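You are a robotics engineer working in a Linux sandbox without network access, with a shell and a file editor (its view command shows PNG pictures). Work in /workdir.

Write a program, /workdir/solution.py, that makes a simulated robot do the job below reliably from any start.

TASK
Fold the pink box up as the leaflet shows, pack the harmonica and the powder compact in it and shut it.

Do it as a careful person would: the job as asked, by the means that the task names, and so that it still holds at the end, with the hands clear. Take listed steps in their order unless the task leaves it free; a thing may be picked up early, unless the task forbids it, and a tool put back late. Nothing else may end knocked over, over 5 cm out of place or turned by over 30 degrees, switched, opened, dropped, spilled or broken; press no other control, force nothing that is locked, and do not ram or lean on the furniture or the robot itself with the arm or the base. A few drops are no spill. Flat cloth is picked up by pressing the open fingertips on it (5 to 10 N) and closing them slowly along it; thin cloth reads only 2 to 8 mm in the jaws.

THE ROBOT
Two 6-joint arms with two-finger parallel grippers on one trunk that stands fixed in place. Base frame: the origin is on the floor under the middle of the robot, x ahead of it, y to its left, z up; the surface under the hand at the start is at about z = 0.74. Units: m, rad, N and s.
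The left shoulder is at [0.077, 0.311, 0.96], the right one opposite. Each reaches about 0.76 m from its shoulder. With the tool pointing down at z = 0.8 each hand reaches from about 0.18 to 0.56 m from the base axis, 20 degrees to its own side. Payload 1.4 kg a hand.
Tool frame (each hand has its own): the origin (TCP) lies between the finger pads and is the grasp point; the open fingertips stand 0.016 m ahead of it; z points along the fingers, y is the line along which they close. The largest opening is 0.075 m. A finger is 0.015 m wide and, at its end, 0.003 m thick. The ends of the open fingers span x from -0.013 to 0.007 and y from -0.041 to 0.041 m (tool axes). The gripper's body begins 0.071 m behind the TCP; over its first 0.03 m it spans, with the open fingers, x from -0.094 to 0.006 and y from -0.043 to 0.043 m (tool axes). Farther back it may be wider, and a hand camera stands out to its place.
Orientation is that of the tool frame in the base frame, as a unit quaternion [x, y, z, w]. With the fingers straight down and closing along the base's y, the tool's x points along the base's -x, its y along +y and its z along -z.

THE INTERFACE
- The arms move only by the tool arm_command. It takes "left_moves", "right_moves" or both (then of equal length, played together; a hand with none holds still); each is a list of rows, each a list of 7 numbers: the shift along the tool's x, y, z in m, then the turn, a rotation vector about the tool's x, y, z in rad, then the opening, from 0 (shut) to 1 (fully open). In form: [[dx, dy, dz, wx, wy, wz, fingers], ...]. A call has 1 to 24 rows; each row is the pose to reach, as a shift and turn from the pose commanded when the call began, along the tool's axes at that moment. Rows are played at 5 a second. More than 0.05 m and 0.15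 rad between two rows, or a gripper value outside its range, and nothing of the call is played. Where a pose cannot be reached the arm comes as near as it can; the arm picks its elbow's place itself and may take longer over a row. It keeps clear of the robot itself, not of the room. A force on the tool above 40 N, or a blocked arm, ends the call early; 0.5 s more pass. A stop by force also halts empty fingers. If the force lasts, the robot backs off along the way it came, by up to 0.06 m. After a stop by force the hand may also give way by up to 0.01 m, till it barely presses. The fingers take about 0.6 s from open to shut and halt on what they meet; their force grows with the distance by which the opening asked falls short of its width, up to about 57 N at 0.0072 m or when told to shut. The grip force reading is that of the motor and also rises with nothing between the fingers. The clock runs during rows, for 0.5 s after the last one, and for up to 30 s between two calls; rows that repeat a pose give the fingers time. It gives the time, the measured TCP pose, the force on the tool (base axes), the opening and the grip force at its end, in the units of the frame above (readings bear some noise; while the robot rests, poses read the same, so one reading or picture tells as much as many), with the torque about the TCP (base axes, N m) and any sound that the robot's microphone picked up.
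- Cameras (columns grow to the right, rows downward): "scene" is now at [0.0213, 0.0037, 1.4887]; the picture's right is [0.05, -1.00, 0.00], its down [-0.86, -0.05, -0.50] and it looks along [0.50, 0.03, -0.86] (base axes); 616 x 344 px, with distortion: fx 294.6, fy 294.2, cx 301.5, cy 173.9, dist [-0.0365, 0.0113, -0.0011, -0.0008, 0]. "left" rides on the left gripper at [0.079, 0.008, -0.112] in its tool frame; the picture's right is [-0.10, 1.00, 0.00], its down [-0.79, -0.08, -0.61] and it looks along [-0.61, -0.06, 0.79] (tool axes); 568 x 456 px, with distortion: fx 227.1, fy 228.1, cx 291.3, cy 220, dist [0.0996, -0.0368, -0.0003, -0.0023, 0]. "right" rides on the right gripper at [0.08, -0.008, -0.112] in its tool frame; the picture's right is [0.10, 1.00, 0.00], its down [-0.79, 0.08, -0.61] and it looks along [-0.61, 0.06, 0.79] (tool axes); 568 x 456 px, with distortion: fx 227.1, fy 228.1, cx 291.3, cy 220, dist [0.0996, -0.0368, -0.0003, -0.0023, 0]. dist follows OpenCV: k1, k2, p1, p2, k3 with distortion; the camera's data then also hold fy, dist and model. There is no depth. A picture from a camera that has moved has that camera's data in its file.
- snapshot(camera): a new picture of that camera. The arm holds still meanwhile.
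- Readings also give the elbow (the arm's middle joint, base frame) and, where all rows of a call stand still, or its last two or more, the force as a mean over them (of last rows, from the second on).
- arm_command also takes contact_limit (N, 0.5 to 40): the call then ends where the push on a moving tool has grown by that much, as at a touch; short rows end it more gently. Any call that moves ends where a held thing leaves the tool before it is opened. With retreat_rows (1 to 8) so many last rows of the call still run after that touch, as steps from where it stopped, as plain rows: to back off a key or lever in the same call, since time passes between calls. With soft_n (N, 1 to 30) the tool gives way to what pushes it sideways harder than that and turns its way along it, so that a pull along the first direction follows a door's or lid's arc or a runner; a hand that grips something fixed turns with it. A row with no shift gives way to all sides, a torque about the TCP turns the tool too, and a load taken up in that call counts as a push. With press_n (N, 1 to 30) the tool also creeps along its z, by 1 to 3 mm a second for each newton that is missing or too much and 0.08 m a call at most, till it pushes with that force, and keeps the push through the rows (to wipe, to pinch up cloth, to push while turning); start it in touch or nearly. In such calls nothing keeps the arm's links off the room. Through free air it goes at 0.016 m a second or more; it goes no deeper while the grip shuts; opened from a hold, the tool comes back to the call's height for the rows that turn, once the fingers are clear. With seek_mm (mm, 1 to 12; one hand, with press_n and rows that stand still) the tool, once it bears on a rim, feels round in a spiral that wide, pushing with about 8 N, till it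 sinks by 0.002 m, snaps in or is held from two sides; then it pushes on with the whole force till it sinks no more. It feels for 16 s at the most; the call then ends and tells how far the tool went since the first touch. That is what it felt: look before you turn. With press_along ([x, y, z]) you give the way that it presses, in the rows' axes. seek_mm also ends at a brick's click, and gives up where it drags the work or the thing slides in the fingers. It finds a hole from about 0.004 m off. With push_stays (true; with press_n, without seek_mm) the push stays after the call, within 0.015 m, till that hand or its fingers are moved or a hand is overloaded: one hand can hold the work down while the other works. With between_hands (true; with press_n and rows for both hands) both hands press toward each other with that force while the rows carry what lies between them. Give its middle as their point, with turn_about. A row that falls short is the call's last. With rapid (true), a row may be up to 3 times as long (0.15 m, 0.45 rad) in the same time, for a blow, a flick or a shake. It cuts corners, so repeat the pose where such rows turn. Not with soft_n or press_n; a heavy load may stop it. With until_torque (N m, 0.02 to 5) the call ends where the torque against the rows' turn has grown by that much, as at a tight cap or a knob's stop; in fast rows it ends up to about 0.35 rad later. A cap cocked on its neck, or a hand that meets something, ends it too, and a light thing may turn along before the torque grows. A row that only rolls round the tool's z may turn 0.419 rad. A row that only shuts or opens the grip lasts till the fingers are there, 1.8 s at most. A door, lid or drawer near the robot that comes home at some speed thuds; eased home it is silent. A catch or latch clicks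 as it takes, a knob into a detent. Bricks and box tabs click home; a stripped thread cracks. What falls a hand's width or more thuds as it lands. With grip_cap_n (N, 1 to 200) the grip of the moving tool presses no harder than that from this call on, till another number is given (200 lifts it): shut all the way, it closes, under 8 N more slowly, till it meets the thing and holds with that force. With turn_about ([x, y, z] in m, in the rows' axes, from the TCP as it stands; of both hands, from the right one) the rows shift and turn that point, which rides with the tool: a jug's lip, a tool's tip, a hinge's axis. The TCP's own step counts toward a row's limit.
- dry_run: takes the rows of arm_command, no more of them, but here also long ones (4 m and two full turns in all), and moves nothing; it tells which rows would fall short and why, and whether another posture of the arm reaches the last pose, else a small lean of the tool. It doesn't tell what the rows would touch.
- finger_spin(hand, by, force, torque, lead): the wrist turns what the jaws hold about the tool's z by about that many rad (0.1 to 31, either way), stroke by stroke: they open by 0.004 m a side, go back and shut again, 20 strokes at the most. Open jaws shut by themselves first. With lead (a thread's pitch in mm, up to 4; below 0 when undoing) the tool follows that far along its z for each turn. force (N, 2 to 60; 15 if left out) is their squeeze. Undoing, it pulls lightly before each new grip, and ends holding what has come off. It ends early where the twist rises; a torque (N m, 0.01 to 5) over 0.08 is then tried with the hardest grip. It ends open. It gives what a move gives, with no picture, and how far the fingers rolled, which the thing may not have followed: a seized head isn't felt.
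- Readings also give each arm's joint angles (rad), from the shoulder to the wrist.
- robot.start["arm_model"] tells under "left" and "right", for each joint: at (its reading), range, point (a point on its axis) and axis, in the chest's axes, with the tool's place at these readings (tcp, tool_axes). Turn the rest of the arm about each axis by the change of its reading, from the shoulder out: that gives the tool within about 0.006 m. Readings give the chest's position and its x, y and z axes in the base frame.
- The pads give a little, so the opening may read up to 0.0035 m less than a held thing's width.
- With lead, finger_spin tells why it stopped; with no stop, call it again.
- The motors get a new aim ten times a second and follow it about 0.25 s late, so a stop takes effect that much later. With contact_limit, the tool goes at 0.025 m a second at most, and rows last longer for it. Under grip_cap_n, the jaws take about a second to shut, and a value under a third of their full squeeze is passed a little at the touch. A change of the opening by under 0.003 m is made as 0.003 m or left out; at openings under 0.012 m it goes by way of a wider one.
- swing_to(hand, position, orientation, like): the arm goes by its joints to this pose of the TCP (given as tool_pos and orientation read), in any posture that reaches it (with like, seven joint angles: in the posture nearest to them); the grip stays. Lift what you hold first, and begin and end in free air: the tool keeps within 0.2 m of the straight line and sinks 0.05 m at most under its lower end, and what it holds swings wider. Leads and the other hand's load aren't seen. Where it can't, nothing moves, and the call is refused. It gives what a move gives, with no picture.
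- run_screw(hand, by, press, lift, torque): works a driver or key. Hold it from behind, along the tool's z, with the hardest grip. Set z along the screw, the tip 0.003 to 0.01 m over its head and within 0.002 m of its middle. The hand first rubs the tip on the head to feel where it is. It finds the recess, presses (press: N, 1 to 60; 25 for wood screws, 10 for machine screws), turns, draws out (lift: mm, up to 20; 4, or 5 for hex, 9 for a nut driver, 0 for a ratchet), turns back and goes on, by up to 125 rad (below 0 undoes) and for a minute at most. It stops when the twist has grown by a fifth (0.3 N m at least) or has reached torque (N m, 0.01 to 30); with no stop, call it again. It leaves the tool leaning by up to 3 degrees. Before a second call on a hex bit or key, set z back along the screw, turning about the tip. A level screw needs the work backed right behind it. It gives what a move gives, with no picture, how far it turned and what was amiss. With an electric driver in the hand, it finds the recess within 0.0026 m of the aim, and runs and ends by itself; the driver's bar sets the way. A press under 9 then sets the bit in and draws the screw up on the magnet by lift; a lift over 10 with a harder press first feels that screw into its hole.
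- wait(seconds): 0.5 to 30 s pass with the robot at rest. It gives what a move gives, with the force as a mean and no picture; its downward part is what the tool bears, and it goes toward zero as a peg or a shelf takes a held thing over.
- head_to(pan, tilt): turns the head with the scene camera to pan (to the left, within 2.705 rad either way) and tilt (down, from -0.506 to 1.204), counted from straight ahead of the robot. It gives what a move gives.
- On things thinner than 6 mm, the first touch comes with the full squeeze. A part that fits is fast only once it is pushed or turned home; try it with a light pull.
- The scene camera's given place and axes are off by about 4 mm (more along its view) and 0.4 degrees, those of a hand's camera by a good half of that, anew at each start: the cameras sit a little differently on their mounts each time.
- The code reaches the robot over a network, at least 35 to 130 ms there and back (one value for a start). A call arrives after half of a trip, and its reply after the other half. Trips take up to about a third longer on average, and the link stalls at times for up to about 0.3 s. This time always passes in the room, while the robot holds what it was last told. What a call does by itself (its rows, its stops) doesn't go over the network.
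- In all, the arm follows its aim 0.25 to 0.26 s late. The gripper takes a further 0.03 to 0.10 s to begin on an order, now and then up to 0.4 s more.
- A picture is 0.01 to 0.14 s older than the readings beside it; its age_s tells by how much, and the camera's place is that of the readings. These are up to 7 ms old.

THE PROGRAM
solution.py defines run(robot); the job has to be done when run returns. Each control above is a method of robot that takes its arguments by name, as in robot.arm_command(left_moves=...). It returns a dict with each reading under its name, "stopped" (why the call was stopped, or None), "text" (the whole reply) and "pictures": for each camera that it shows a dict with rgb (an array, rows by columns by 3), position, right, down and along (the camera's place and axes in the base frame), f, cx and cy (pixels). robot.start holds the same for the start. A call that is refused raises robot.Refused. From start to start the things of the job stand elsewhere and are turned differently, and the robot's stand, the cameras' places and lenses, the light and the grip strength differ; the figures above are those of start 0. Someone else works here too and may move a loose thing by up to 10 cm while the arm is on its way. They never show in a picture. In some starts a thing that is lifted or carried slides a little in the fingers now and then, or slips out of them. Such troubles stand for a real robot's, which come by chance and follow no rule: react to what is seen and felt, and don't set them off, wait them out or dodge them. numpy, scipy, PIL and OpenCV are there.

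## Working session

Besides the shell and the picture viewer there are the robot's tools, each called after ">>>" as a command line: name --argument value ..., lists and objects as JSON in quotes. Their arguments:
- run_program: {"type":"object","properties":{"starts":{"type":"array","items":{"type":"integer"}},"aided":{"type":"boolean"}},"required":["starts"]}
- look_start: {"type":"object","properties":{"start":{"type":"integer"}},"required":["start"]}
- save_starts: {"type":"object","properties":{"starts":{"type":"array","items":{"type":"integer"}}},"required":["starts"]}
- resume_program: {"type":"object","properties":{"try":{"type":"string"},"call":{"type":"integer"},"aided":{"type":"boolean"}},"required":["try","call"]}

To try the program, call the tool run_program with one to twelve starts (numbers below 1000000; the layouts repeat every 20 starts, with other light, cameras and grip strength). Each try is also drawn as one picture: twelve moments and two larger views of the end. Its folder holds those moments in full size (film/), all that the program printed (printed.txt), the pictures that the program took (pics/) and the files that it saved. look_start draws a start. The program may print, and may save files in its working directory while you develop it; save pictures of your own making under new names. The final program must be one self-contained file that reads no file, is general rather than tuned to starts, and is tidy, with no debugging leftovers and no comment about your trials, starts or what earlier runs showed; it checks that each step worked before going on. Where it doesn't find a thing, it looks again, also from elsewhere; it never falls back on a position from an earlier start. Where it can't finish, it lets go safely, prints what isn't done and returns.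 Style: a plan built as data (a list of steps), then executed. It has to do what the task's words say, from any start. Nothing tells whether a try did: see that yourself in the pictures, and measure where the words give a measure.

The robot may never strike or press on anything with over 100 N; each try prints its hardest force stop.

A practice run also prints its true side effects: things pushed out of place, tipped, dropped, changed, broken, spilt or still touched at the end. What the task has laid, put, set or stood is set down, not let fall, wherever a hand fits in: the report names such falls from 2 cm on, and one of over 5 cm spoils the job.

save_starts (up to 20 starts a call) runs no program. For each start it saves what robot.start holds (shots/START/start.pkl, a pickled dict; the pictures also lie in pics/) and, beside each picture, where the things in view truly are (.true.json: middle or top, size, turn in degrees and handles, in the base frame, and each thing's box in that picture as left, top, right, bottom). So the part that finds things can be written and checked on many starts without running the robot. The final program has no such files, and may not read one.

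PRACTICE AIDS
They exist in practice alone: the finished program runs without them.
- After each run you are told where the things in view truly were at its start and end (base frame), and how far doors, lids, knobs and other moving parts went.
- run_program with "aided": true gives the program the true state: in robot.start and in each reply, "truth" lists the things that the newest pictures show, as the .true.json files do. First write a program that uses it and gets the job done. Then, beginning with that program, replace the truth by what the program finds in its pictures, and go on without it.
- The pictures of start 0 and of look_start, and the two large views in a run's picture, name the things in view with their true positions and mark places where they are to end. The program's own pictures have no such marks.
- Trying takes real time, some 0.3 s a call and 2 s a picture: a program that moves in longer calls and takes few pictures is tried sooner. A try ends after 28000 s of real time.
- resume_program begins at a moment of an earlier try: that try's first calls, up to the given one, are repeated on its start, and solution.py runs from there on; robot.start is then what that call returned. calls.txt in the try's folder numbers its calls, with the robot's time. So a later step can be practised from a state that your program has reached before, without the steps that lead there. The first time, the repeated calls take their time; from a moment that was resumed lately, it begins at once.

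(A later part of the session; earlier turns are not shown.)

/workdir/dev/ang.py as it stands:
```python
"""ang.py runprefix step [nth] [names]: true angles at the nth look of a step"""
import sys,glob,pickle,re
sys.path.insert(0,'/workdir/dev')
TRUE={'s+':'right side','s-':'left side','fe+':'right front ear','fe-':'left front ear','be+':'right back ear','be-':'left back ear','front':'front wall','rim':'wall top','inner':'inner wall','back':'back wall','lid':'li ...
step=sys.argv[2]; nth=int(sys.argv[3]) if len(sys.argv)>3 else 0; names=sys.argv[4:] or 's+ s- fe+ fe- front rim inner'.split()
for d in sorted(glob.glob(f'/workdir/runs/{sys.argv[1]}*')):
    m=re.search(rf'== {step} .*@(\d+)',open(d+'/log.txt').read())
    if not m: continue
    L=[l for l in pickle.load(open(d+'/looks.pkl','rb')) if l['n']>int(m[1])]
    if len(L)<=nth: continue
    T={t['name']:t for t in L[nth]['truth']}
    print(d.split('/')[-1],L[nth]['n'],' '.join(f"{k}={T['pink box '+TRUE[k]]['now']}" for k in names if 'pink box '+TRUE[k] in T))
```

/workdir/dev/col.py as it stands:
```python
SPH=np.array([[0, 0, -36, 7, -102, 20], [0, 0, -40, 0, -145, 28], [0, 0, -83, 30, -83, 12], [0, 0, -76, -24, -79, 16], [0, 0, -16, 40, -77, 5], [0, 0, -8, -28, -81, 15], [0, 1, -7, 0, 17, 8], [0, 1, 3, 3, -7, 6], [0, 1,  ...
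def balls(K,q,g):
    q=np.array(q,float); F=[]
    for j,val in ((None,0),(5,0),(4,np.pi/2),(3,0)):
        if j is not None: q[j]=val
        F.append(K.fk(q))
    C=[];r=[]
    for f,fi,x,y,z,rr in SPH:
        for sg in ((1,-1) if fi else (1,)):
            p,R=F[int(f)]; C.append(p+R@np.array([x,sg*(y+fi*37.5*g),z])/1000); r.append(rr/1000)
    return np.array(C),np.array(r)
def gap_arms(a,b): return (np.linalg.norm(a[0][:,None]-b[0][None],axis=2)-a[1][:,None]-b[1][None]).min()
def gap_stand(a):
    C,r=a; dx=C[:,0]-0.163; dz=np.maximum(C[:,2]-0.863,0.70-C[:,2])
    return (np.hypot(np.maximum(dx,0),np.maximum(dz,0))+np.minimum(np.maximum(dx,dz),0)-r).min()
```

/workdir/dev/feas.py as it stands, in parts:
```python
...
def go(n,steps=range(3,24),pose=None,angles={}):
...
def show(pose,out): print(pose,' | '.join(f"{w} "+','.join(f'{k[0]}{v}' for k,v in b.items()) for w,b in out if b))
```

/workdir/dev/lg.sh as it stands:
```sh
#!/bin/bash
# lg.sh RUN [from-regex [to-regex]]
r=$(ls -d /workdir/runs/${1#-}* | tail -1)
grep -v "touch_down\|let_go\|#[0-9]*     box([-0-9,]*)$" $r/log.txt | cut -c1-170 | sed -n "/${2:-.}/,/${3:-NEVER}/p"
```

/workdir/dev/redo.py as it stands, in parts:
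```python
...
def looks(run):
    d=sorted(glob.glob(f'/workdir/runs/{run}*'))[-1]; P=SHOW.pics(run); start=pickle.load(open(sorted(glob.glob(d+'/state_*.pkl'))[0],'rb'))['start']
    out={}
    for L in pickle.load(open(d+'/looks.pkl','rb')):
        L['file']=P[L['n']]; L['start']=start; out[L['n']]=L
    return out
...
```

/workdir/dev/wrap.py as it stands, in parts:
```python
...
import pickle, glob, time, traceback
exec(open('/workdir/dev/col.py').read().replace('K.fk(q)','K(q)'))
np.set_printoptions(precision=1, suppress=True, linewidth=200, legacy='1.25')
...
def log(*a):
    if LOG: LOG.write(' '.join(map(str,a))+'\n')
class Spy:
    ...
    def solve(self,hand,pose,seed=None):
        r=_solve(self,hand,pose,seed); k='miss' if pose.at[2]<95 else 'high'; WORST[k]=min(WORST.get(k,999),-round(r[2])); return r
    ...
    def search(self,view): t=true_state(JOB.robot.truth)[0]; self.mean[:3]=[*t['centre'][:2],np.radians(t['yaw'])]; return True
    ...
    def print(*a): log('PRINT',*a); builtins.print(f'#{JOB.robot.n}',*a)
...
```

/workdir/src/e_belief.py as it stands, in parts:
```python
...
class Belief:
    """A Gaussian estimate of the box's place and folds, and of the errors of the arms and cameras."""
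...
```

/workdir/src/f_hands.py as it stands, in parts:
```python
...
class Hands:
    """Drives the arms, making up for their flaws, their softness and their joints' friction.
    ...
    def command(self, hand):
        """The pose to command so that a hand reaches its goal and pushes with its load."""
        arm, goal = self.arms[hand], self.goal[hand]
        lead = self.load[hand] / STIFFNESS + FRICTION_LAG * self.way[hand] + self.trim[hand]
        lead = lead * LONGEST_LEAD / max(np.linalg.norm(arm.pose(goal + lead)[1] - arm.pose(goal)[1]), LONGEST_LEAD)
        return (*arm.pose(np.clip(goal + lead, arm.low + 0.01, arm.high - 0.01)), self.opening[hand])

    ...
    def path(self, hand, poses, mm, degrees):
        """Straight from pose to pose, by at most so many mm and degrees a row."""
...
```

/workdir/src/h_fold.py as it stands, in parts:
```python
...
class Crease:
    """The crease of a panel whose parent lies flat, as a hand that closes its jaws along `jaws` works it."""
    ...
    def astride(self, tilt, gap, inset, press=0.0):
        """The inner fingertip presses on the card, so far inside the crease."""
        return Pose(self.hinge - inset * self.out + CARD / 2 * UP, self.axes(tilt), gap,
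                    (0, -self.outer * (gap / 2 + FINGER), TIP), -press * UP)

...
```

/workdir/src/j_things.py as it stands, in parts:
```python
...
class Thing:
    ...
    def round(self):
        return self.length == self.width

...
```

```bash
cd /workdir; dev/lg.sh 081_start2 "== 15" "== 17" | grep -v "pry_up\|press_flat" | cut -c1-140;  dev/lg.sh 081_start2 "== 17" "== 19" | grep -v " at \[" | cut -c1-140; dev/lg.sh 081_start2 "== 19" | cut -c1-140
```

```text
== 15 make room for the lid @231 t=403.4
    middle_of_table 82
    seek [487.5 260.5  98. ]
    free_spot [527.5 284.5 135. ]
    seek [489. 259.  98.]
    seek [488.5 263.   92.8]
#239 take:12 l at [170 177  28] off [ 0  0 -1] F [-1  0  2] gap 59.2 g0
#240 take:14 l at [170 178   6] off [0 0 1] F [ 3 -2  1] gap 59.2 g0
#241 take:15 l at [168 179   3] off [-2  2 -2] F [-1  0  0] gap 26.5 g21
#242 take:17 l at [167 180  16] off [-3  2 -4] F [-1  0 -3] gap 26.5 g22
#243 set_down:3 l at [212 191  19] off [-1  2 -2] F [-10   2   1] gap 26.5 g21
#244 set_down:6 l at [212 191   4] off [-1  2 -1] F [ 2 -1  1] gap 26.5 g21
#245 set_down:8 l at [212 191   3] off [-1  1 -2] F [0 0 1] gap 40.9 g0
#246 set_down:9 l at [213 190  98] off [ 1  1 -2] F [-1 -1 -1] gap 40.9 g0
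    seek [522.  280.  135.8]
    free_spot None
    seek [ 553.5 -128.     0. ]
    free_spot None
== 16 fold the near wing @249 t=430.0
#251 hold_front:4 r at [ 28 -30  87] off [-2  3 -1] F [-3 -2  1] gap 49.8 g0
#252 r(127, 154) box(371,55,14) err[-2.2 -3.4 -0.5] rim=82/85 inner=97/95 harm[526. 288. 749.]y135
#253 hold_front:6 r at [ 29 -31  28] off [-1  2  0] F [0 1 1] gap 49.8 g0
#254 hold_front:7 r at [ 28 -32  27] off [-2  1 -1] F [1 1 2] gap 8.6 g55
#255 slide_held:3 r at [   3 -114   27] off [1 2 1] F [ 5  1 -1] gap 8.6 g55
#256 s(228, 289) box(376,-17,-4,tilt1) err[-3.2 -6.6 -1.1]
#257 hold_front:12 r at [ 27 -37  23] off [-1  0 -3] F [-1  0 14] gap 8.6 g55
#259 fold_lying:3 l at [-66 224  47] off [-1 -2 -1] F [0 1 2] gap 75.0 g0
#260 l(99, 148) box(376,-17,-5,tilt1) err[-4.7 -8.3 -0.5]
#274 l(113, 152) box(376,-18,-5) err[-4.6 -8.1 -0.4] w-=18/15
#278 pinch_up:5 l at [-47 225  44] off [ 2 -1  0] F [-3  0  6] gap 2.1 g53
#285 l(117, 169) box(377,-21,-6) err[-4.4 -4.6 -0.5] w-=98/98
    evidence 1.0
== 17 fold the far wing @285 t=489.4
== 17 fold the far wing @285 t=489.4
#288 l(149, 175) box(377,-21,-6) err[-3.7 -5.3 -0.2]
#308 l(120, 168) box(377,-22,-5) err[-4.2 -3.6 -0.5] w+=20/15
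  #311 STOP stopped in row 12 (left hand): the held thing left the tool; the commanded pose is now the measured one
  #312 STOP stopped in row 2 (left hand): the held thing left the tool; the commanded pose is now the measured one
#322 l(130, 160) box(369,-25,-2) err[-3.1 -3.3  0.3] w+=87/98 w-=98/102
    evidence 1.0
== 18 fold the flap @322 t=550.4
  #324 swing_to left [-1.  0. -2.] was [ 2. -1. -1.] other F 16.1 16.6
#326 l(114, 147) box(369,-25,-2) err[-3.1 -3.9 -0.5] w-=98/102 w+=87/98
#340 l(97, 133) box(370,-25,-2) err[-3.6 -4.7 -0.8] rim=84/85 flap=16/14 w-=97/102 w+=87/98
#349 l(88, 164) box(370,-27,-2) err[-4.4 -5.1 -1.7] flap=75/77 w-=97/102 w+=87/97
    evidence 0.98
== 19 raise the back wall and the lid @349 t=592.8
== 19 raise the back wall and the lid @349 t=592.8
#351 raise_lid:9 l at [-74 203  74] off [-1 -2  0] F [2 0 2] gap 39.9 g0
#352 l(70, 134) box(370,-27,-2) err[-8.8 -3.2 -2.5] w-=97/102
#353 raise_lid:11 l at [-74 203  39] off [-1 -2 -1] F [0 0 2] gap 39.9 g0
#354 raise_lid:12 l at [-74 205  37] off [-2  0 -2] F [-1  1  1] gap 2.5 g18
#355 raise_lid:13 l at [-72  96 129] off [ 1  0 -4] F [-2  4 -2] gap 2.5 g18
#356 raise_lid:15 l at [-68 153 103] off [  4 -11   1] F [ 3 -3  1] gap 2.5 g18
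#357 raise_lid:16 l at [-65 159 172] off [ 0 -2  0] F [ 0  0 -3] gap 29.4 g0
#359 s(189, 255) box(371,-27,-4) err[-4.  -6.1 -0.1] back=17/17 w-=96/102
== 20 pack the harmonica @359 t=616.8
  #363 swing_to right [-0.  1. -1.] was [ 2.  1. -0.] other F 0.6 1.2
    seek [520.5 278.5 135.8]
    seek [524.5 284.  135.8]
#368 take:12 l at [136 330  30] off [1 2 1] F [ 1 -1  2] gap 58.8 g0
#369 take:14 l at [135 329   6] off [0 1 1] F [-1  0  2] gap 58.8 g0
#370 take:15 l at [133 329   3] off [-1  1 -2] F [-2  0  1] gap 26.5 g21
#371 take:17 l at [134 328  92] off [-1  1 -4] F [-6  1 -2] gap 26.5 g21
#373 l(0, 169) REJECTED box(264,-233,1,tilt2) err[103.  199.9  -5.1] w+=90/94 w-=96/102 back=15/17 inner=96/95 harm[372.  18. 841.]y175t10
#374 s(0, 226) REJECTED box(264,-233,1,tilt2) err[103.  199.9  -5.1] w-=96/102
PRINT Trouble while trying to pack the harmonica: the box is not where it was
#378 s(86, 136) box(262,-231,4,tilt9) err[-0.8 -6.3  3.2] harm[380.  55. 749.]y85t180
    seek [373.5  50.5  77.4]
    seek None
PRINT Trouble while trying to pack the harmonica: the harmonica is not where it was
PRINT GAVE UP 20
#386 final box(262,-231,4,tilt9)
```

View /workdir/runs/081_start2/film.png

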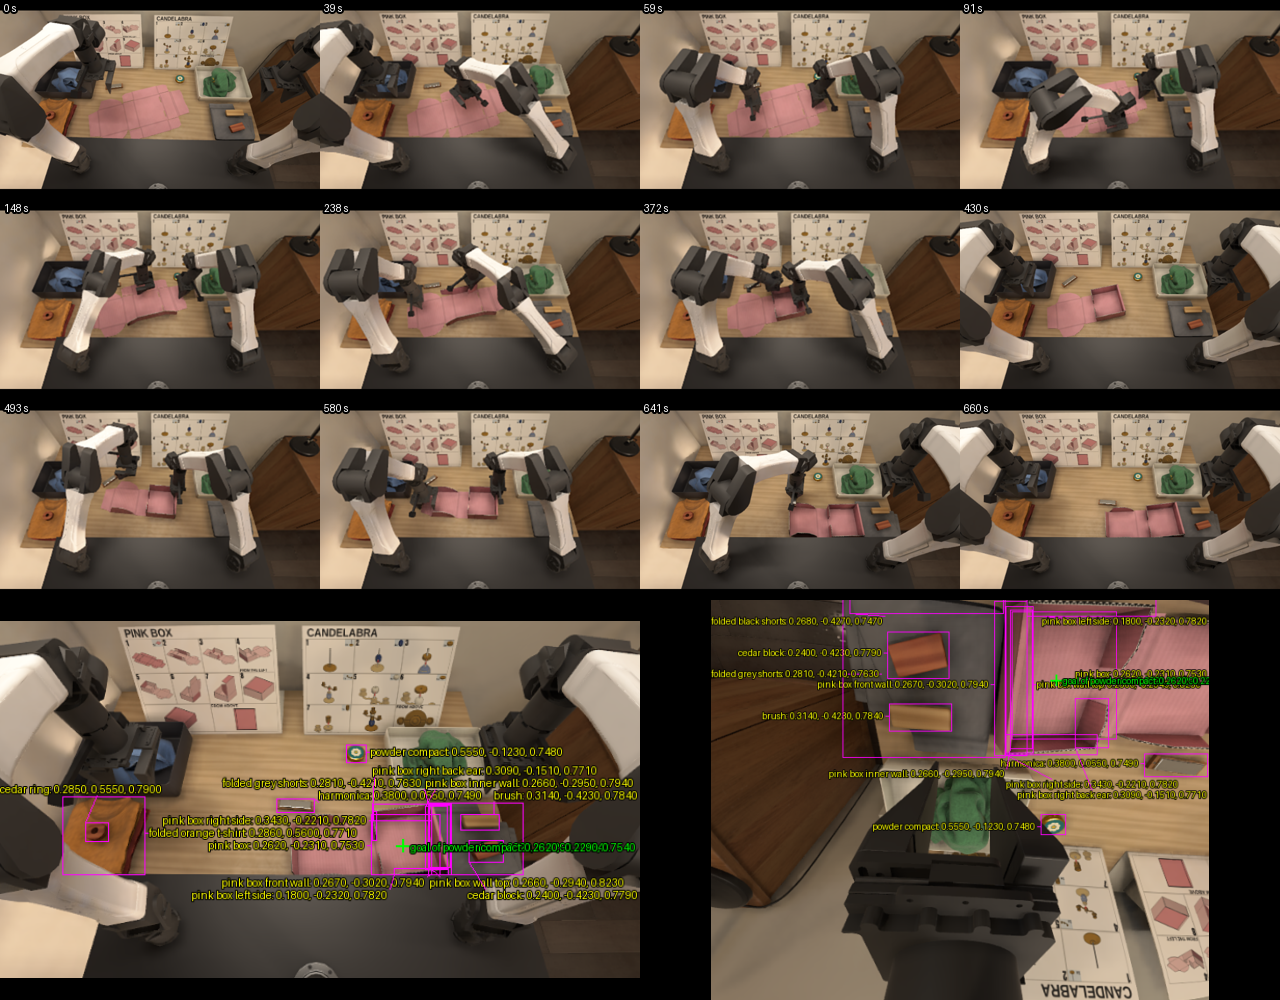

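```bash
cd /workdir; python3 dev/show.py 081_start2 | tr -d "' " | cut -d, -f38-; sed -n '/^#359/,/^#371/p' runs/081_start2/log.txt | cut -c1-140; sed -n 358,376p runs/081_start2/calls.txt | cut -c1-100 | tr '\n' ';'; python3 dev/show.py 081_start2 359:100,60,500,300 364:100,60,500,300 367 373 374:100,60,500,300
```

```text
227r,233s,234s,235s,238l,248s,249s,252r,256s,260l,274l,285l,288l,308l,322l,326l,340l,349l,352l,359s,364s,367l,373l,374s,378s,379s,382l,386s]
#359 s(189, 255) box(371,-27,-4) err[-4.  -6.1 -0.1] back=17/17 w-=96/102
== 20 pack the harmonica @359 t=616.8
#360 let_go:7 r at [ 28 -78  21] off [-1 -3 -2] F [0 1 1] gap 40.7 g0
#361 let_go:8 r at [  29 -108  122] off [ 0 -2 -3] F [5 4 0] gap 40.7 g0
  #363 swing_to right [-0.  1. -1.] was [ 2.  1. -0.] other F 0.6 1.2
    seek [520.5 278.5 135.8]
    seek [524.5 284.  135.8]
#368 take:12 l at [136 330  30] off [1 2 1] F [ 1 -1  2] gap 58.8 g0
#369 take:14 l at [135 329   6] off [0 1 1] F [-1  0  2] gap 58.8 g0
#370 take:15 l at [133 329   3] off [-1  1 -2] F [-2  0  1] gap 26.5 g21
#371 take:17 l at [134 328  92] off [-1  1 -4] F [-6  1 -2] gap 26.5 g21
358 616.8 s arm_command;359 616.8 s snapshot;360 619.8 s arm_command;361 621.5 s arm_command;362 623.7 s arm_command;363 624.5 s swing_to;364 624.5 s snapshot;365 627.4 s arm_command;366 628.6 s arm_command;367 628.6 s snapshot;368 629.8 s arm_command;369 631.4 s arm_command;370 634.9 s arm_command;371 637.1 s arm_command;372 640.4 s arm_command;373 640.5 s snapshot;374 640.6 s snapshot;375 642.5 s arm_command;376 643.7 s arm_command;
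```

View /workdir/v/a.png

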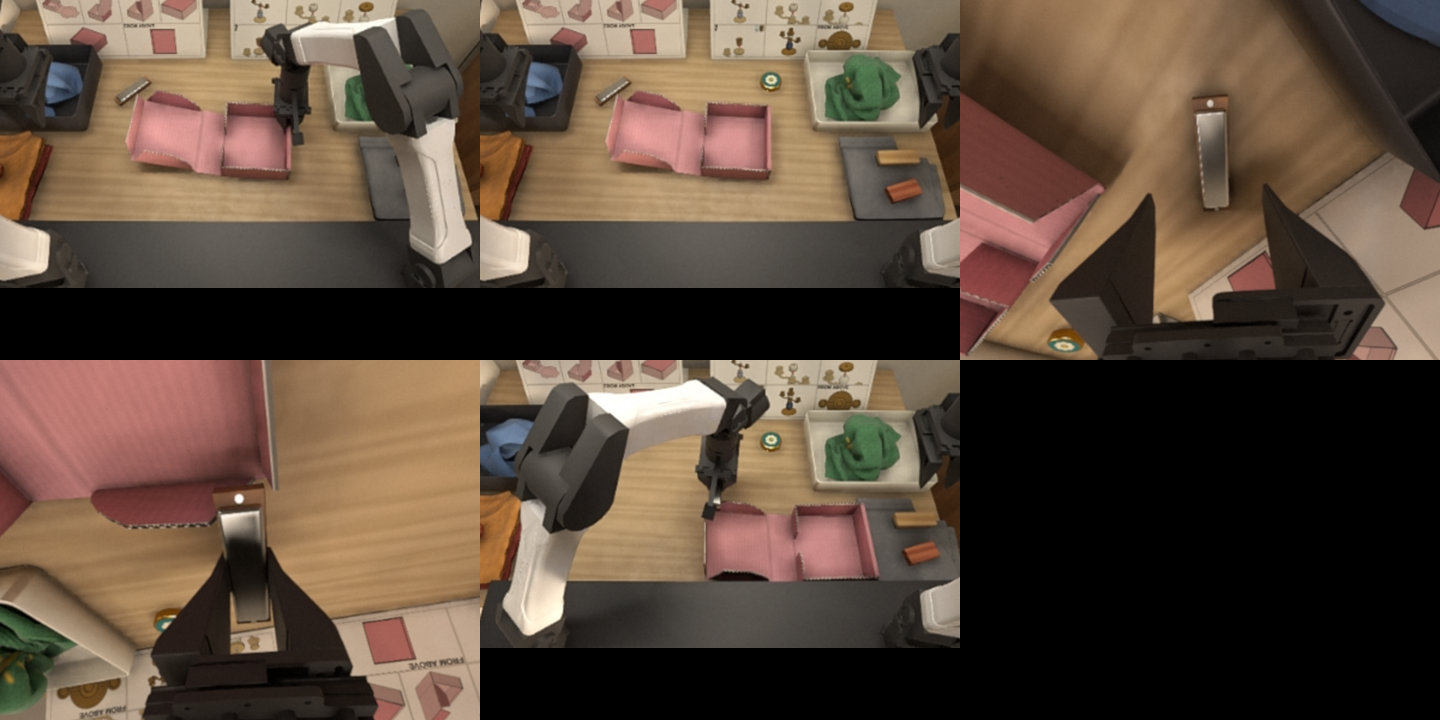

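```bash
cd /workdir; dev/lg.sh 081_start3 "== 20" "== 21" | cut -c1-150; dev/lg.sh 081_start6 "== 4" "== 8" | grep -v "both\|press_flat\|pry_up:1[236]" | cut -c1-150 | sed -n '1,6p;/== 7/,$p' | head -40;  dev/lg.sh 081_start16 "== 5" | cut -c1-170 | head -14; python3 dev/ang.py 081 19 1 back lid flap w+ w-; python3 dev/show.py 081_start2 382 379:100,60,500,300
```

```text
== 20 pack the harmonica @357 t=627.7
    seek [586.5 155.5  55. ]
    seek [590.5 153.5  53.3]
#365 take:12 l at [198 313  38] off [ 0 -1  1] F [0 1 1] gap 58.8 g0
#366 take:14 l at [200 312  32] off [ 2 -3 18] F [-5  0  6] gap 58.8 g0
#367 take:15 l at [207 309  23] off [ 9 -5 14] F [-2  1  4] gap 0.3 g0
PRINT Trouble while trying to pack the harmonica: the harmonica is not in the jaws
#371 s(228, 297) box(373,-141,-4) err[-4.3 -3.8 -0.3] harm[608. 143. 749.]y-127
    seek [606.  139.   51.6]
    seek [611.5 138.5  48.1]
#376 take:12 l at [219 301  39] off [-2  0  0] F [-2  1  2] gap 59.1 g0
#377 take:14 l at [225 298  26] off [ 4 -3 11] F [ 0 -1  4] gap 59.1 g0
#378 take:15 l at [225 298  16] off [ 4 -3  6] F [0 1 2] gap 28.8 g20
#379 take:17 l at [217 299  94] off [-4 -2 -8] F [ 1  0 -2] gap 26.1 g23
#381 l(119, 182) box(373,-141,-4) err[-0.1 -5.7  0.2] w-=97/103 harm[ 365. -110.  814.]y177t9
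#382 set_down:3 l at [-1 28 23] off [-1 -1  0] F [ 1 -2  2] gap 26.1 g23
#383 set_down:6 l at [-1 28 22] off [-1 -1 15] F [-4  5  7] gap 26.1 g22
#384 set_down:8 l at [-3 30  8] off [-3  1  1] F [-4  3  2] gap 41.4 g0
#385 set_down:9 l at [ 0 32 98] off [ 0  3 -4] F [ 0 -1 -1] gap 41.4 g0
#387 s(227, 309) box(373,-141,-4) err[-4.1 -4.4 -0.4] harm[ 373. -115.  752.]y177
    seek [ 367.9 -117.9    0. ]
== 21 pack the powder compact @388 t=681.5
== 4 slide the blank into reach @65 t=91.0
#68 s(341, 358) box(325,-97,26) err[-4.3 -2.4  0.3] harm[519. 138. 749.]y135 powd[ 554. -213.  748.]y-86
#80 s(440, 455) box(366,-18,26) err[-2.4 -0.  -0.4]
#83 s(428, 444) box(366,-18,26) err[-2.2 -0.3 -0.3]
#91 s(447, 450) box(372,-9,25) err[-2.6  0.1 -0.3]
== 5 fold the near side up @91 t=126.4
== 7 lift the inner wall's edge @156 t=236.2
#164 lift_edge:3 r at [ -20 -129   48] off [0 2 0] F [0 0 2] gap 74.7 g0
#165 r(184, 207) box(370,-10,25) err[-1.8  1.3 -0. ]
#168 pry_up:9 r at [ -19 -133   -1] off [ 1 -4 -4] F [ 1  1 23] gap 66.3 g15
  #169 STOP stopped in row 7 (right hand): the force on the tool passed its limit at 40 N (the readings are from after the stop); the commanded pose i
#169 pry_up:10 r at [ -23 -138    4] off [0 0 0] F [-1 -1  2] gap 57.8 g0
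PRINT Trouble while trying to lift the inner wall's edge: the right arm was stopped: stopped in row 7 (right hand): the force on the tool passed its l
  #173 swing_to right [-2. -0. -2.] was [ -2.   2. -18.] other F -0.8 1.5
#174 s(307, 367) box(369,-11,25) err[-2.3  0.1  0.4]
#176 lift_edge:3 r at [ -21 -131   48] off [-1  0  0] F [3 0 2] gap 75.0 g0
#177 r(170, 212) box(369,-11,25) err[-1.9  1.4  0.2] inner=5/-0
#180 pry_up:9 r at [ -22 -133   -1] off [-2 -3 -4] F [-2  1 24] gap 64.8 g15
#181 pry_up:10 r at [ -21 -132   -3] off [-1  1 -6] F [-1 -1 26] gap 57.6 g15
#186 pry_up:9 r at [ -22 -130   -1] off [-2 -1 -4] F [-2  1 24] gap 60.9 g7
#187 pry_up:10 r at [ -20 -131   -5] off [ 0  1 -8] F [ 3  0 24] gap 50.3 g16
== 8 fold the far front ear in @190 t=290.5
== 5 fold the near side up @53 t=74.0
#64 fold_lying:3 l at [-70  42  47] off [-1  2 -1] F [-2  1  3] gap 74.9 g0
#65 l(160, 171) box(379,72,7) err[-7.  -3.   0.1]
  #67 ! left hand out of reach, approached as far as the arm can: row 8 (row 8: the arm would meet the robot's body; short by 0.017 m and 0.07 rad)
PRINT Trouble while trying to fold the near side up: the left arm was stopped: a pose is out of reach
  #71 swing_to left [ 0. -0. -1.] was [ -1.   8. -30.] other F 19.5 20.0
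#75 s(530, 545) box(379,72,7) err[-6.5 -1.5  0.1]
#80 fold_lying:3 l at [-70  41  47] off [-1  1 -1] F [ 1 -1  2] gap 74.9 g0
#81 l(156, 168) box(379,72,7) err[-6.8 -2.6  0.2]
  #83 ! left hand out of reach, approached as far as the arm can: row 8 (row 8: the arm would meet the robot's body; short by 0.016 m and 0.07 rad)
PRINT Trouble while trying to fold the near side up: the left arm was stopped: a pose is out of reach
PRINT GAVE UP 5
  #87 swing_to left [-2. -1. -3.] was [ -5.   7. -29.] other F 18.8 19.3
#91 final box(378,72,7)
081_start2 359 back=17.0 lid=-1.1 flap=74.9 w-=95.9
081_start3 357 back=17.2 lid=-1.1
081_start7 349 back=17.6 lid=-1.0 flap=73.4 w-=96.7
```

View /workdir/v/a.png

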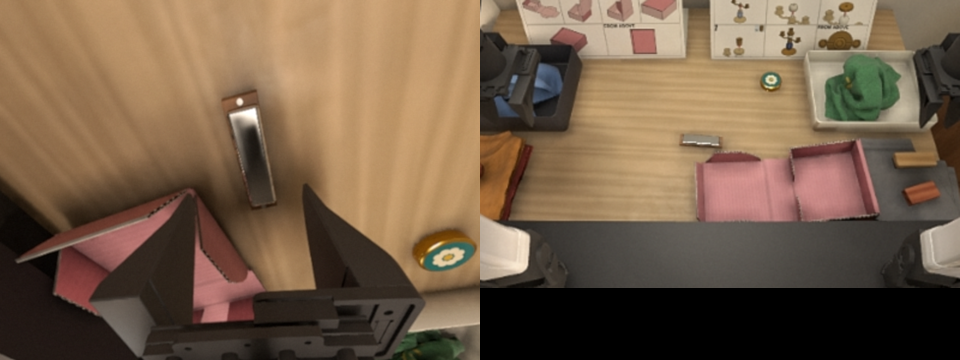

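```bash
cd /workdir/dev; export OMP_NUM_THREADS=1; python3 - v <<'E'
from feas import *
G['MAXCALLS']=1e9
_g=G['gap_stand']; B=[999,None]
def gs(a):
    r=_g(a)
    if r<B[0]:
        C,rr=a; d=[_g((C[i:i+1],rr[i:i+1])) for i in range(len(rr))]; i=int(np.argmin(d)); B[:]=[r,i,np.round(C[i]*1000),rr[i]]
    return r
G['gap_stand']=gs
for pose in ((372,69,7),(361,78,8),(385,69,7),(372,69,15),(372,50,7),(370,20,20)):
    B[:]=[999,None]; show(pose,go(16,[5],pose)); print(B)
show(3,go(3,[20,21]))
show(16,go(16,[20,21]))
E
python3 ang.py 081_start7 5 0 s-; grep -m3 "l(" ../runs/081_start7/log.txt | tail -1;  dev/lg.sh 081_start7 "== 5" "== 6" 2>/dev/null | head -3; cd ..; dev/lg.sh 081_start7 "== 5" "== 6" | head -4
```

```text
     5 clutter 8 r at[ -10. -170.    5.] z[ -0.  41. -91.] g0 box1 [-94. -43. -55.] [ 484. -157.   53.]
     5 stand -6 l at[-110.   40.    1.] z[   5.   -0. -100.] g75 29
     5 miss -4 
     5 1 4 l [-50.  40.  34.] [-0.69, 0.0, -0.72] [0.53, 1.11, 1.13, 1.51, 1.14, -1.05]
(372, 69, 7) 5 c8,s-6,m-4
[-0.0061272236324431874, 11, array([166., 102., 783.]), 0.009]
     5 clutter 19 r at[ -10. -170.    9.] z[ -0.  41. -91.] g0 box1 [-94. -43. -55.] [ 477. -146.   56.]
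     5 stand -16 l at[-110.   40.    1.] z[   5.   -0. -100.] g75 18
(361, 78, 8) 5 c19,s-16
[-0.01557280752000644, 11, array([156., 106., 785.]), 0.009]
     5 clutter 8 r at[ -10. -170.    5.] z[ -0.  41. -91.] g0 box1 [-94. -43. -55.] [ 497. -157.   53.]
     5 miss -8 
     5 4 8 l [-50.  40.  34.] [-0.69, 0.0, -0.72] [0.51, 1.12, 1.09, 1.51, 1.15, -1.05]
(385, 69, 7) 5 c8,m-8
[0.004938533797676484, 11, array([177., 102., 782.]), 0.009]
     5 stand -3 l at[-110.   40.    1.] z[   5.   -0. -100.] g75 28
(372, 69, 15) 5 s-3
[-0.0029059909162791244, 11, array([169.,  74., 780.]), 0.009]
     5 clutter -3 r at[ -10. -170.    2.] z[ -0.  41. -91.] g0 box1 [-94. -43. -55.] [ 484. -176.   49.]
     5 stand -6 l at[-110.   40.    1.] z[   5.   -0. -100.] g75 29
     5 miss -6 
     5 4 6 l [-50.  40.  34.] [-0.69, 0.0, -0.72] [0.56, 1.13, 1.08, 1.51, 1.12, -1.02]
(372, 50, 7) 5 c-3,s-6,m-6
[-0.005510054655879662, 11, array([166.,  84., 780.]), 0.009]
     5 clutter -3 r at[ -10. -170.    2.] z[ -0.  41. -91.] g0 box1 [-94. -43. -55.] [ 530. -175.   49.]
(370, 20, 20) 5 c-3
[-0.00046789270149779315, 11, array([172.,  12., 768.]), 0.009]
     20 clutter -9 l at[188. 313.  13.] z[ 31.  -6. -95.] g59 box0 [-94.   32.5 -42. ] [598. 257.  69.]
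     21 clutter 16 r at[ 220. -110.   97.] z[ 23.   4. -97.] g75 box8 -6 [ 652. -266.  298.]
3 20 c-9 | 21 c16
     20 clutter -10 l at[184. 358.   8.] z[ 26.   5. -97.] g31 box0 [-94.   18.5 -42. ] [578. 451.  68.]
     21 clutter 6 r at[245. -85.   4.] z[ 42.  20. -88.] g75 box1 [  6.  -61.6 -42. ] [ 600. -159.   52.]
16 20 c-10 | 21 c6
081_start7 64 s-=0.1
#12 l(129, 160) box(341,164,8) err[ 6.1 -3.9 -0.7]
== 5 fold the near side up @52 t=72.4
#63 fold_lying:3 l at [-71  40  46] off [-2  0 -2] F [ 0 -1  0] gap 74.9 g0
#64 l(149, 184) box(366,80,10) err[ 2.3 -6.5 -0.9]
#67 pry_up:9 l at [-74  40   2] off [-4  0 -1] F [ 1  1 29] gap 66.2 g15
```

```bash
cd /workdir; cat > /tmp/t2.py <<'E'
import sys; sys.path.insert(0,'/workdir/dev')
from redo import *
exec(open('/workdir/dev/col.py').read().replace('K.fk(q)','K(q)'))
for run in ('081_start16','081_start7','081_start2','081_start0','081_start3','081_start6','081_start12','081_start14'):
    Ls=looks(run); import re
    n0=int(re.search(r'== 5 .*@(\d+)',open(f'/workdir/runs/{run}/log.txt').read())[1]); L=[l for n,l in Ls.items() if n>n0][0]
    b=Belief(L['start']); b.mean=L['mean']
    class R: start=L['start']
    H=Hands(R,b); c=Crease('side-',40,U); pose=c.astride(-3,75,67.5+3-c.width,27)
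    q,load,_=H.solve('left',pose); H.goal['left'],H.load['left']=q,load; Rm,p,_=H.command('left'); arm=H.arms['left']; qc=arm.solve(Rm,p,q)[0]
    bl=balls(lambda q:arm.pose(q)[::-1],qc,1.0)
    print(run,b.mean[:3]*(1000,1000,57.3),'margin',round(gap_stand(bl)*1000),'cmd',p*1000,'tip',(p*1000+Rm@(0,-40,16)),'base',(p*1000+Rm@(0,-62,-51)))
E
python3 /tmp/t2.py
```

```text
081_start16 [372.   69.    7.1] margin -10 cmd [206.9 102.1 721.9] tip [165.2  98.  712.2] base [153.8  96.8 781.7]
081_start7 [368.3  73.5   9.1] margin 1 cmd [216.9 108.7 723.1] tip [175.3 102.  714.2] base [165.5  98.8 784. ]
081_start2 [369.9  42.4  15. ] margin -4 cmd [212.5  64.5 718.8] tip [172.6  52.4 708.1] base [160.8  46.4 777.4]
081_start0 [370.6  21.3  19.2] margin 12 cmd [226.8  31.4 710.4] tip [186.7  19.  700.8] base [177.   12.3 770.4]
081_start3 [370.2 -29.   25.7] margin 14 cmd [228.2 -31.2 695.5] tip [190.8 -48.6 683.1] base [178.9 -60.5 751.6]
081_start6 [367.7  -9.8  24.6] margin 9 cmd [222.9 -10.4 700.8] tip [184.9 -27.5 689.7] base [174.2 -37.3 758.7]
081_start12 [371.7 -10.6  23. ] margin 1 cmd [216.   -8.8 702.3] tip [178.2 -25.6 690.4] base [166.2 -35.6 759.2]
081_start14 [367.9  25.3  21.3] margin -3 cmd [212.   25.6 711.7] tip [174.4   8.1 699.8] base [161.9  -0.9 768.6]
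```

```bash
cd /workdir; dev/lg.sh 081_start2 "== 17" "== 18" | cut -c1-110 | sed -n '3,60p' | grep -v "pry_up:1[236]"; for s in 3 7; do dev/lg.sh 081_start$s "== 17" "== 18" | cut -c1-110 | grep -v "pry_up:1[236]\|fold_ly\|==\|evid"; done;  python3 dev/ang.py 081 18 0 w+ w-
```

```text
#288 l(149, 175) box(377,-21,-6) err[-3.7 -5.3 -0.2]
#291 pry_up:9 l at [ 59 223   1] off [ 1 -3 -2] F [ 0 -1 25] gap 65.5 g15
#292 pry_up:10 l at [ 60 223  -1] off [ 0 -3 -4] F [ 1  1 16] gap 56.7 g6
#297 pry_up:9 l at [ 59 223   1] off [ 2 -3 -2] F [-5  1 25] gap 62.8 g15
#298 pry_up:10 l at [ 58 222  -1] off [-2 -4 -4] F [ 5  0 14] gap 55.2 g2
#303 pry_up:9 l at [ 59 223   1] off [ 2 -3 -2] F [-1  0 27] gap 63.0 g16
#304 pry_up:10 l at [ 59 221  -1] off [-1 -5 -4] F [ 3  1 14] gap 52.1 g5
#308 l(120, 168) box(377,-22,-5) err[-4.2 -3.6 -0.5] w+=20/15
  #311 STOP stopped in row 12 (left hand): the held thing left the tool; the commanded pose is now the measure
  #312 STOP stopped in row 2 (left hand): the held thing left the tool; the commanded pose is now the measured
#315 pinch_up:5 l at [ 45 221  35] off [-4 -5 -9] F [ 6 -3  0] gap 2.1 g55
#316 press_flat:13 l at [ 45 221  20] off [ -8  -5 -11] F [ 6 -3  4] gap 2.1 g55
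#317 press_flat:13 l at [ 38 221  14] off [-12  -5 -13] F [3 0 6] gap 13.4 g6
#318 press_flat:13 l at [ 34 222  10] off [-9 -4 -9] F [ 1 -1  6] gap 26.5 g2
#319 press_flat:13 l at [ 36 222  10] off [-3 -4  4] F [-4 -1 21] gap 27.7 g10
#320 press_flat:15 l at [ 84 224  40] off [ 0 -2  1] F [-5  0  1] gap 29.2 g0
#321 press_flat:16 l at [ 66 225 108] off [ 1 -1  1] F [-10   2  -1] gap 74.5 g0
#322 l(130, 160) box(369,-25,-2) err[-3.1 -3.3  0.3] w+=87/98 w-=98/102
    evidence 1.0
== 18 fold the flap @322 t=550.4
#284 l(106, 129) box(375,-135,-5) err[-6.3  1.1  0.1] w-=98/102
#287 pry_up:9 l at [ 61 227   2] off [ 3  1 -1] F [-6  1 26] gap 59.4 g0
#288 pry_up:10 l at [ 57 226  -1] off [-3  0 -4] F [ 2 -2 21] gap 47.7 g0
#293 pry_up:9 l at [ 64 226   2] off [ 7  0 -1] F [-6  2 26] gap 60.3 g2
#294 pry_up:10 l at [ 58 225  -2] off [-2 -1 -5] F [ 1  0 21] gap 45.6 g0
#299 pry_up:9 l at [ 61 224   2] off [ 3 -2 -1] F [ 1 -2 24] gap 71.4 g17
#300 pry_up:10 l at [ 58 224   1] off [-2 -2 -2] F [ 1  1 22] gap 65.7 g8
#305 pry_up:9 l at [ 60 225   1] off [ 2 -1 -2] F [ 1 -1 26] gap 70.8 g15
#306 pry_up:10 l at [ 59 225   1] off [-1 -1 -2] F [ 0 -1 22] gap 59.7 g6
#310 l(83, 130) box(375,-137,-4) err[-7.7  4.4 -0.4] w+=21/13 w-=98/103
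#314 pinch_up:5 l at [ 49 225  43] off [ 1 -1 -1] F [ 4 -3  3] gap 1.8 g58
#315 press_flat:13 l at [ 53 225  30] off [ 0 -1 -1] F [ 5 -1  6] gap 1.8 g58
#316 press_flat:13 l at [ 36 226  12] off [-14   0 -16] F [2 2 5] gap 14.1 g0
#317 press_flat:13 l at [ 40 226  11] off [-3  0 -7] F [1 1 8] gap 26.7 g0
#318 press_flat:13 l at [ 43 227   7] off [4 1 2] F [-2  1 18] gap 26.7 g1
#319 press_flat:15 l at [ 83 226  40] off [-1  0  1] F [-7  4  1] gap 26.7 g0
#320 press_flat:16 l at [ 62 225 106] off [-3 -2  0] F [ 6 -3  1] gap 74.7 g0
#321 l(142, 158) box(372,-139,-3) err[-7.7  1.3 -0.3] w+=99/98 w-=98/103
#288 l(98, 120) box(369,20,-5) err[ 3.  -3.3 -0.8] inner=99/95
#291 pry_up:9 l at [ 61 223   3] off [ 3 -3  0] F [-4  0 25] gap 64.6 g15
#292 pry_up:10 l at [ 59 224   0] off [-1 -2 -3] F [ 1  2 19] gap 56.6 g6
#297 pry_up:9 l at [ 60 222   3] off [ 3 -4  0] F [-7  1 24] gap 62.7 g17
#298 pry_up:10 l at [ 58 223   0] off [-3 -3 -3] F [ 1  1 21] gap 55.7 g7
#302 l(97, 115) box(369,20,-5) err[ 2.3 -4.  -1. ] inner=99/95 w+=16/16
#306 pinch_up:5 l at [ 45 223  43] off [-3 -3  0] F [1 1 5] gap 2.6 g12
#307 press_flat:13 l at [ 48 224  30] off [-6 -2 -2] F [ 1  0 11] gap 2.6 g13
#308 press_flat:13 l at [ 29 223  11] off [-21  -3 -16] F [1 1 6] gap 13.8 g0
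#309 press_flat:13 l at [ 35 225  11] off [-8 -1 -8] F [ 1 -1  8] gap 26.6 g0
#310 press_flat:13 l at [ 36 224   7] off [-3 -2  1] F [-3 -1 20] gap 26.6 g0
#311 press_flat:15 l at [ 84 223  41] off [ 1 -3  2] F [-3  0  0] gap 26.6 g0
#312 press_flat:16 l at [ 65 226 109] off [0 0 2] F [-8  1  0] gap 74.6 g0
#313 l(127, 153) box(367,17,-3) err[ 1.4 -1.4 -1.1] inner=99/95 w+=99/98
081_start2 326 w+=87.4 w-=97.5
081_start3 324 w+=98.7 w-=97.5
081_start7 316 w+=98.7 w-=98.7
```

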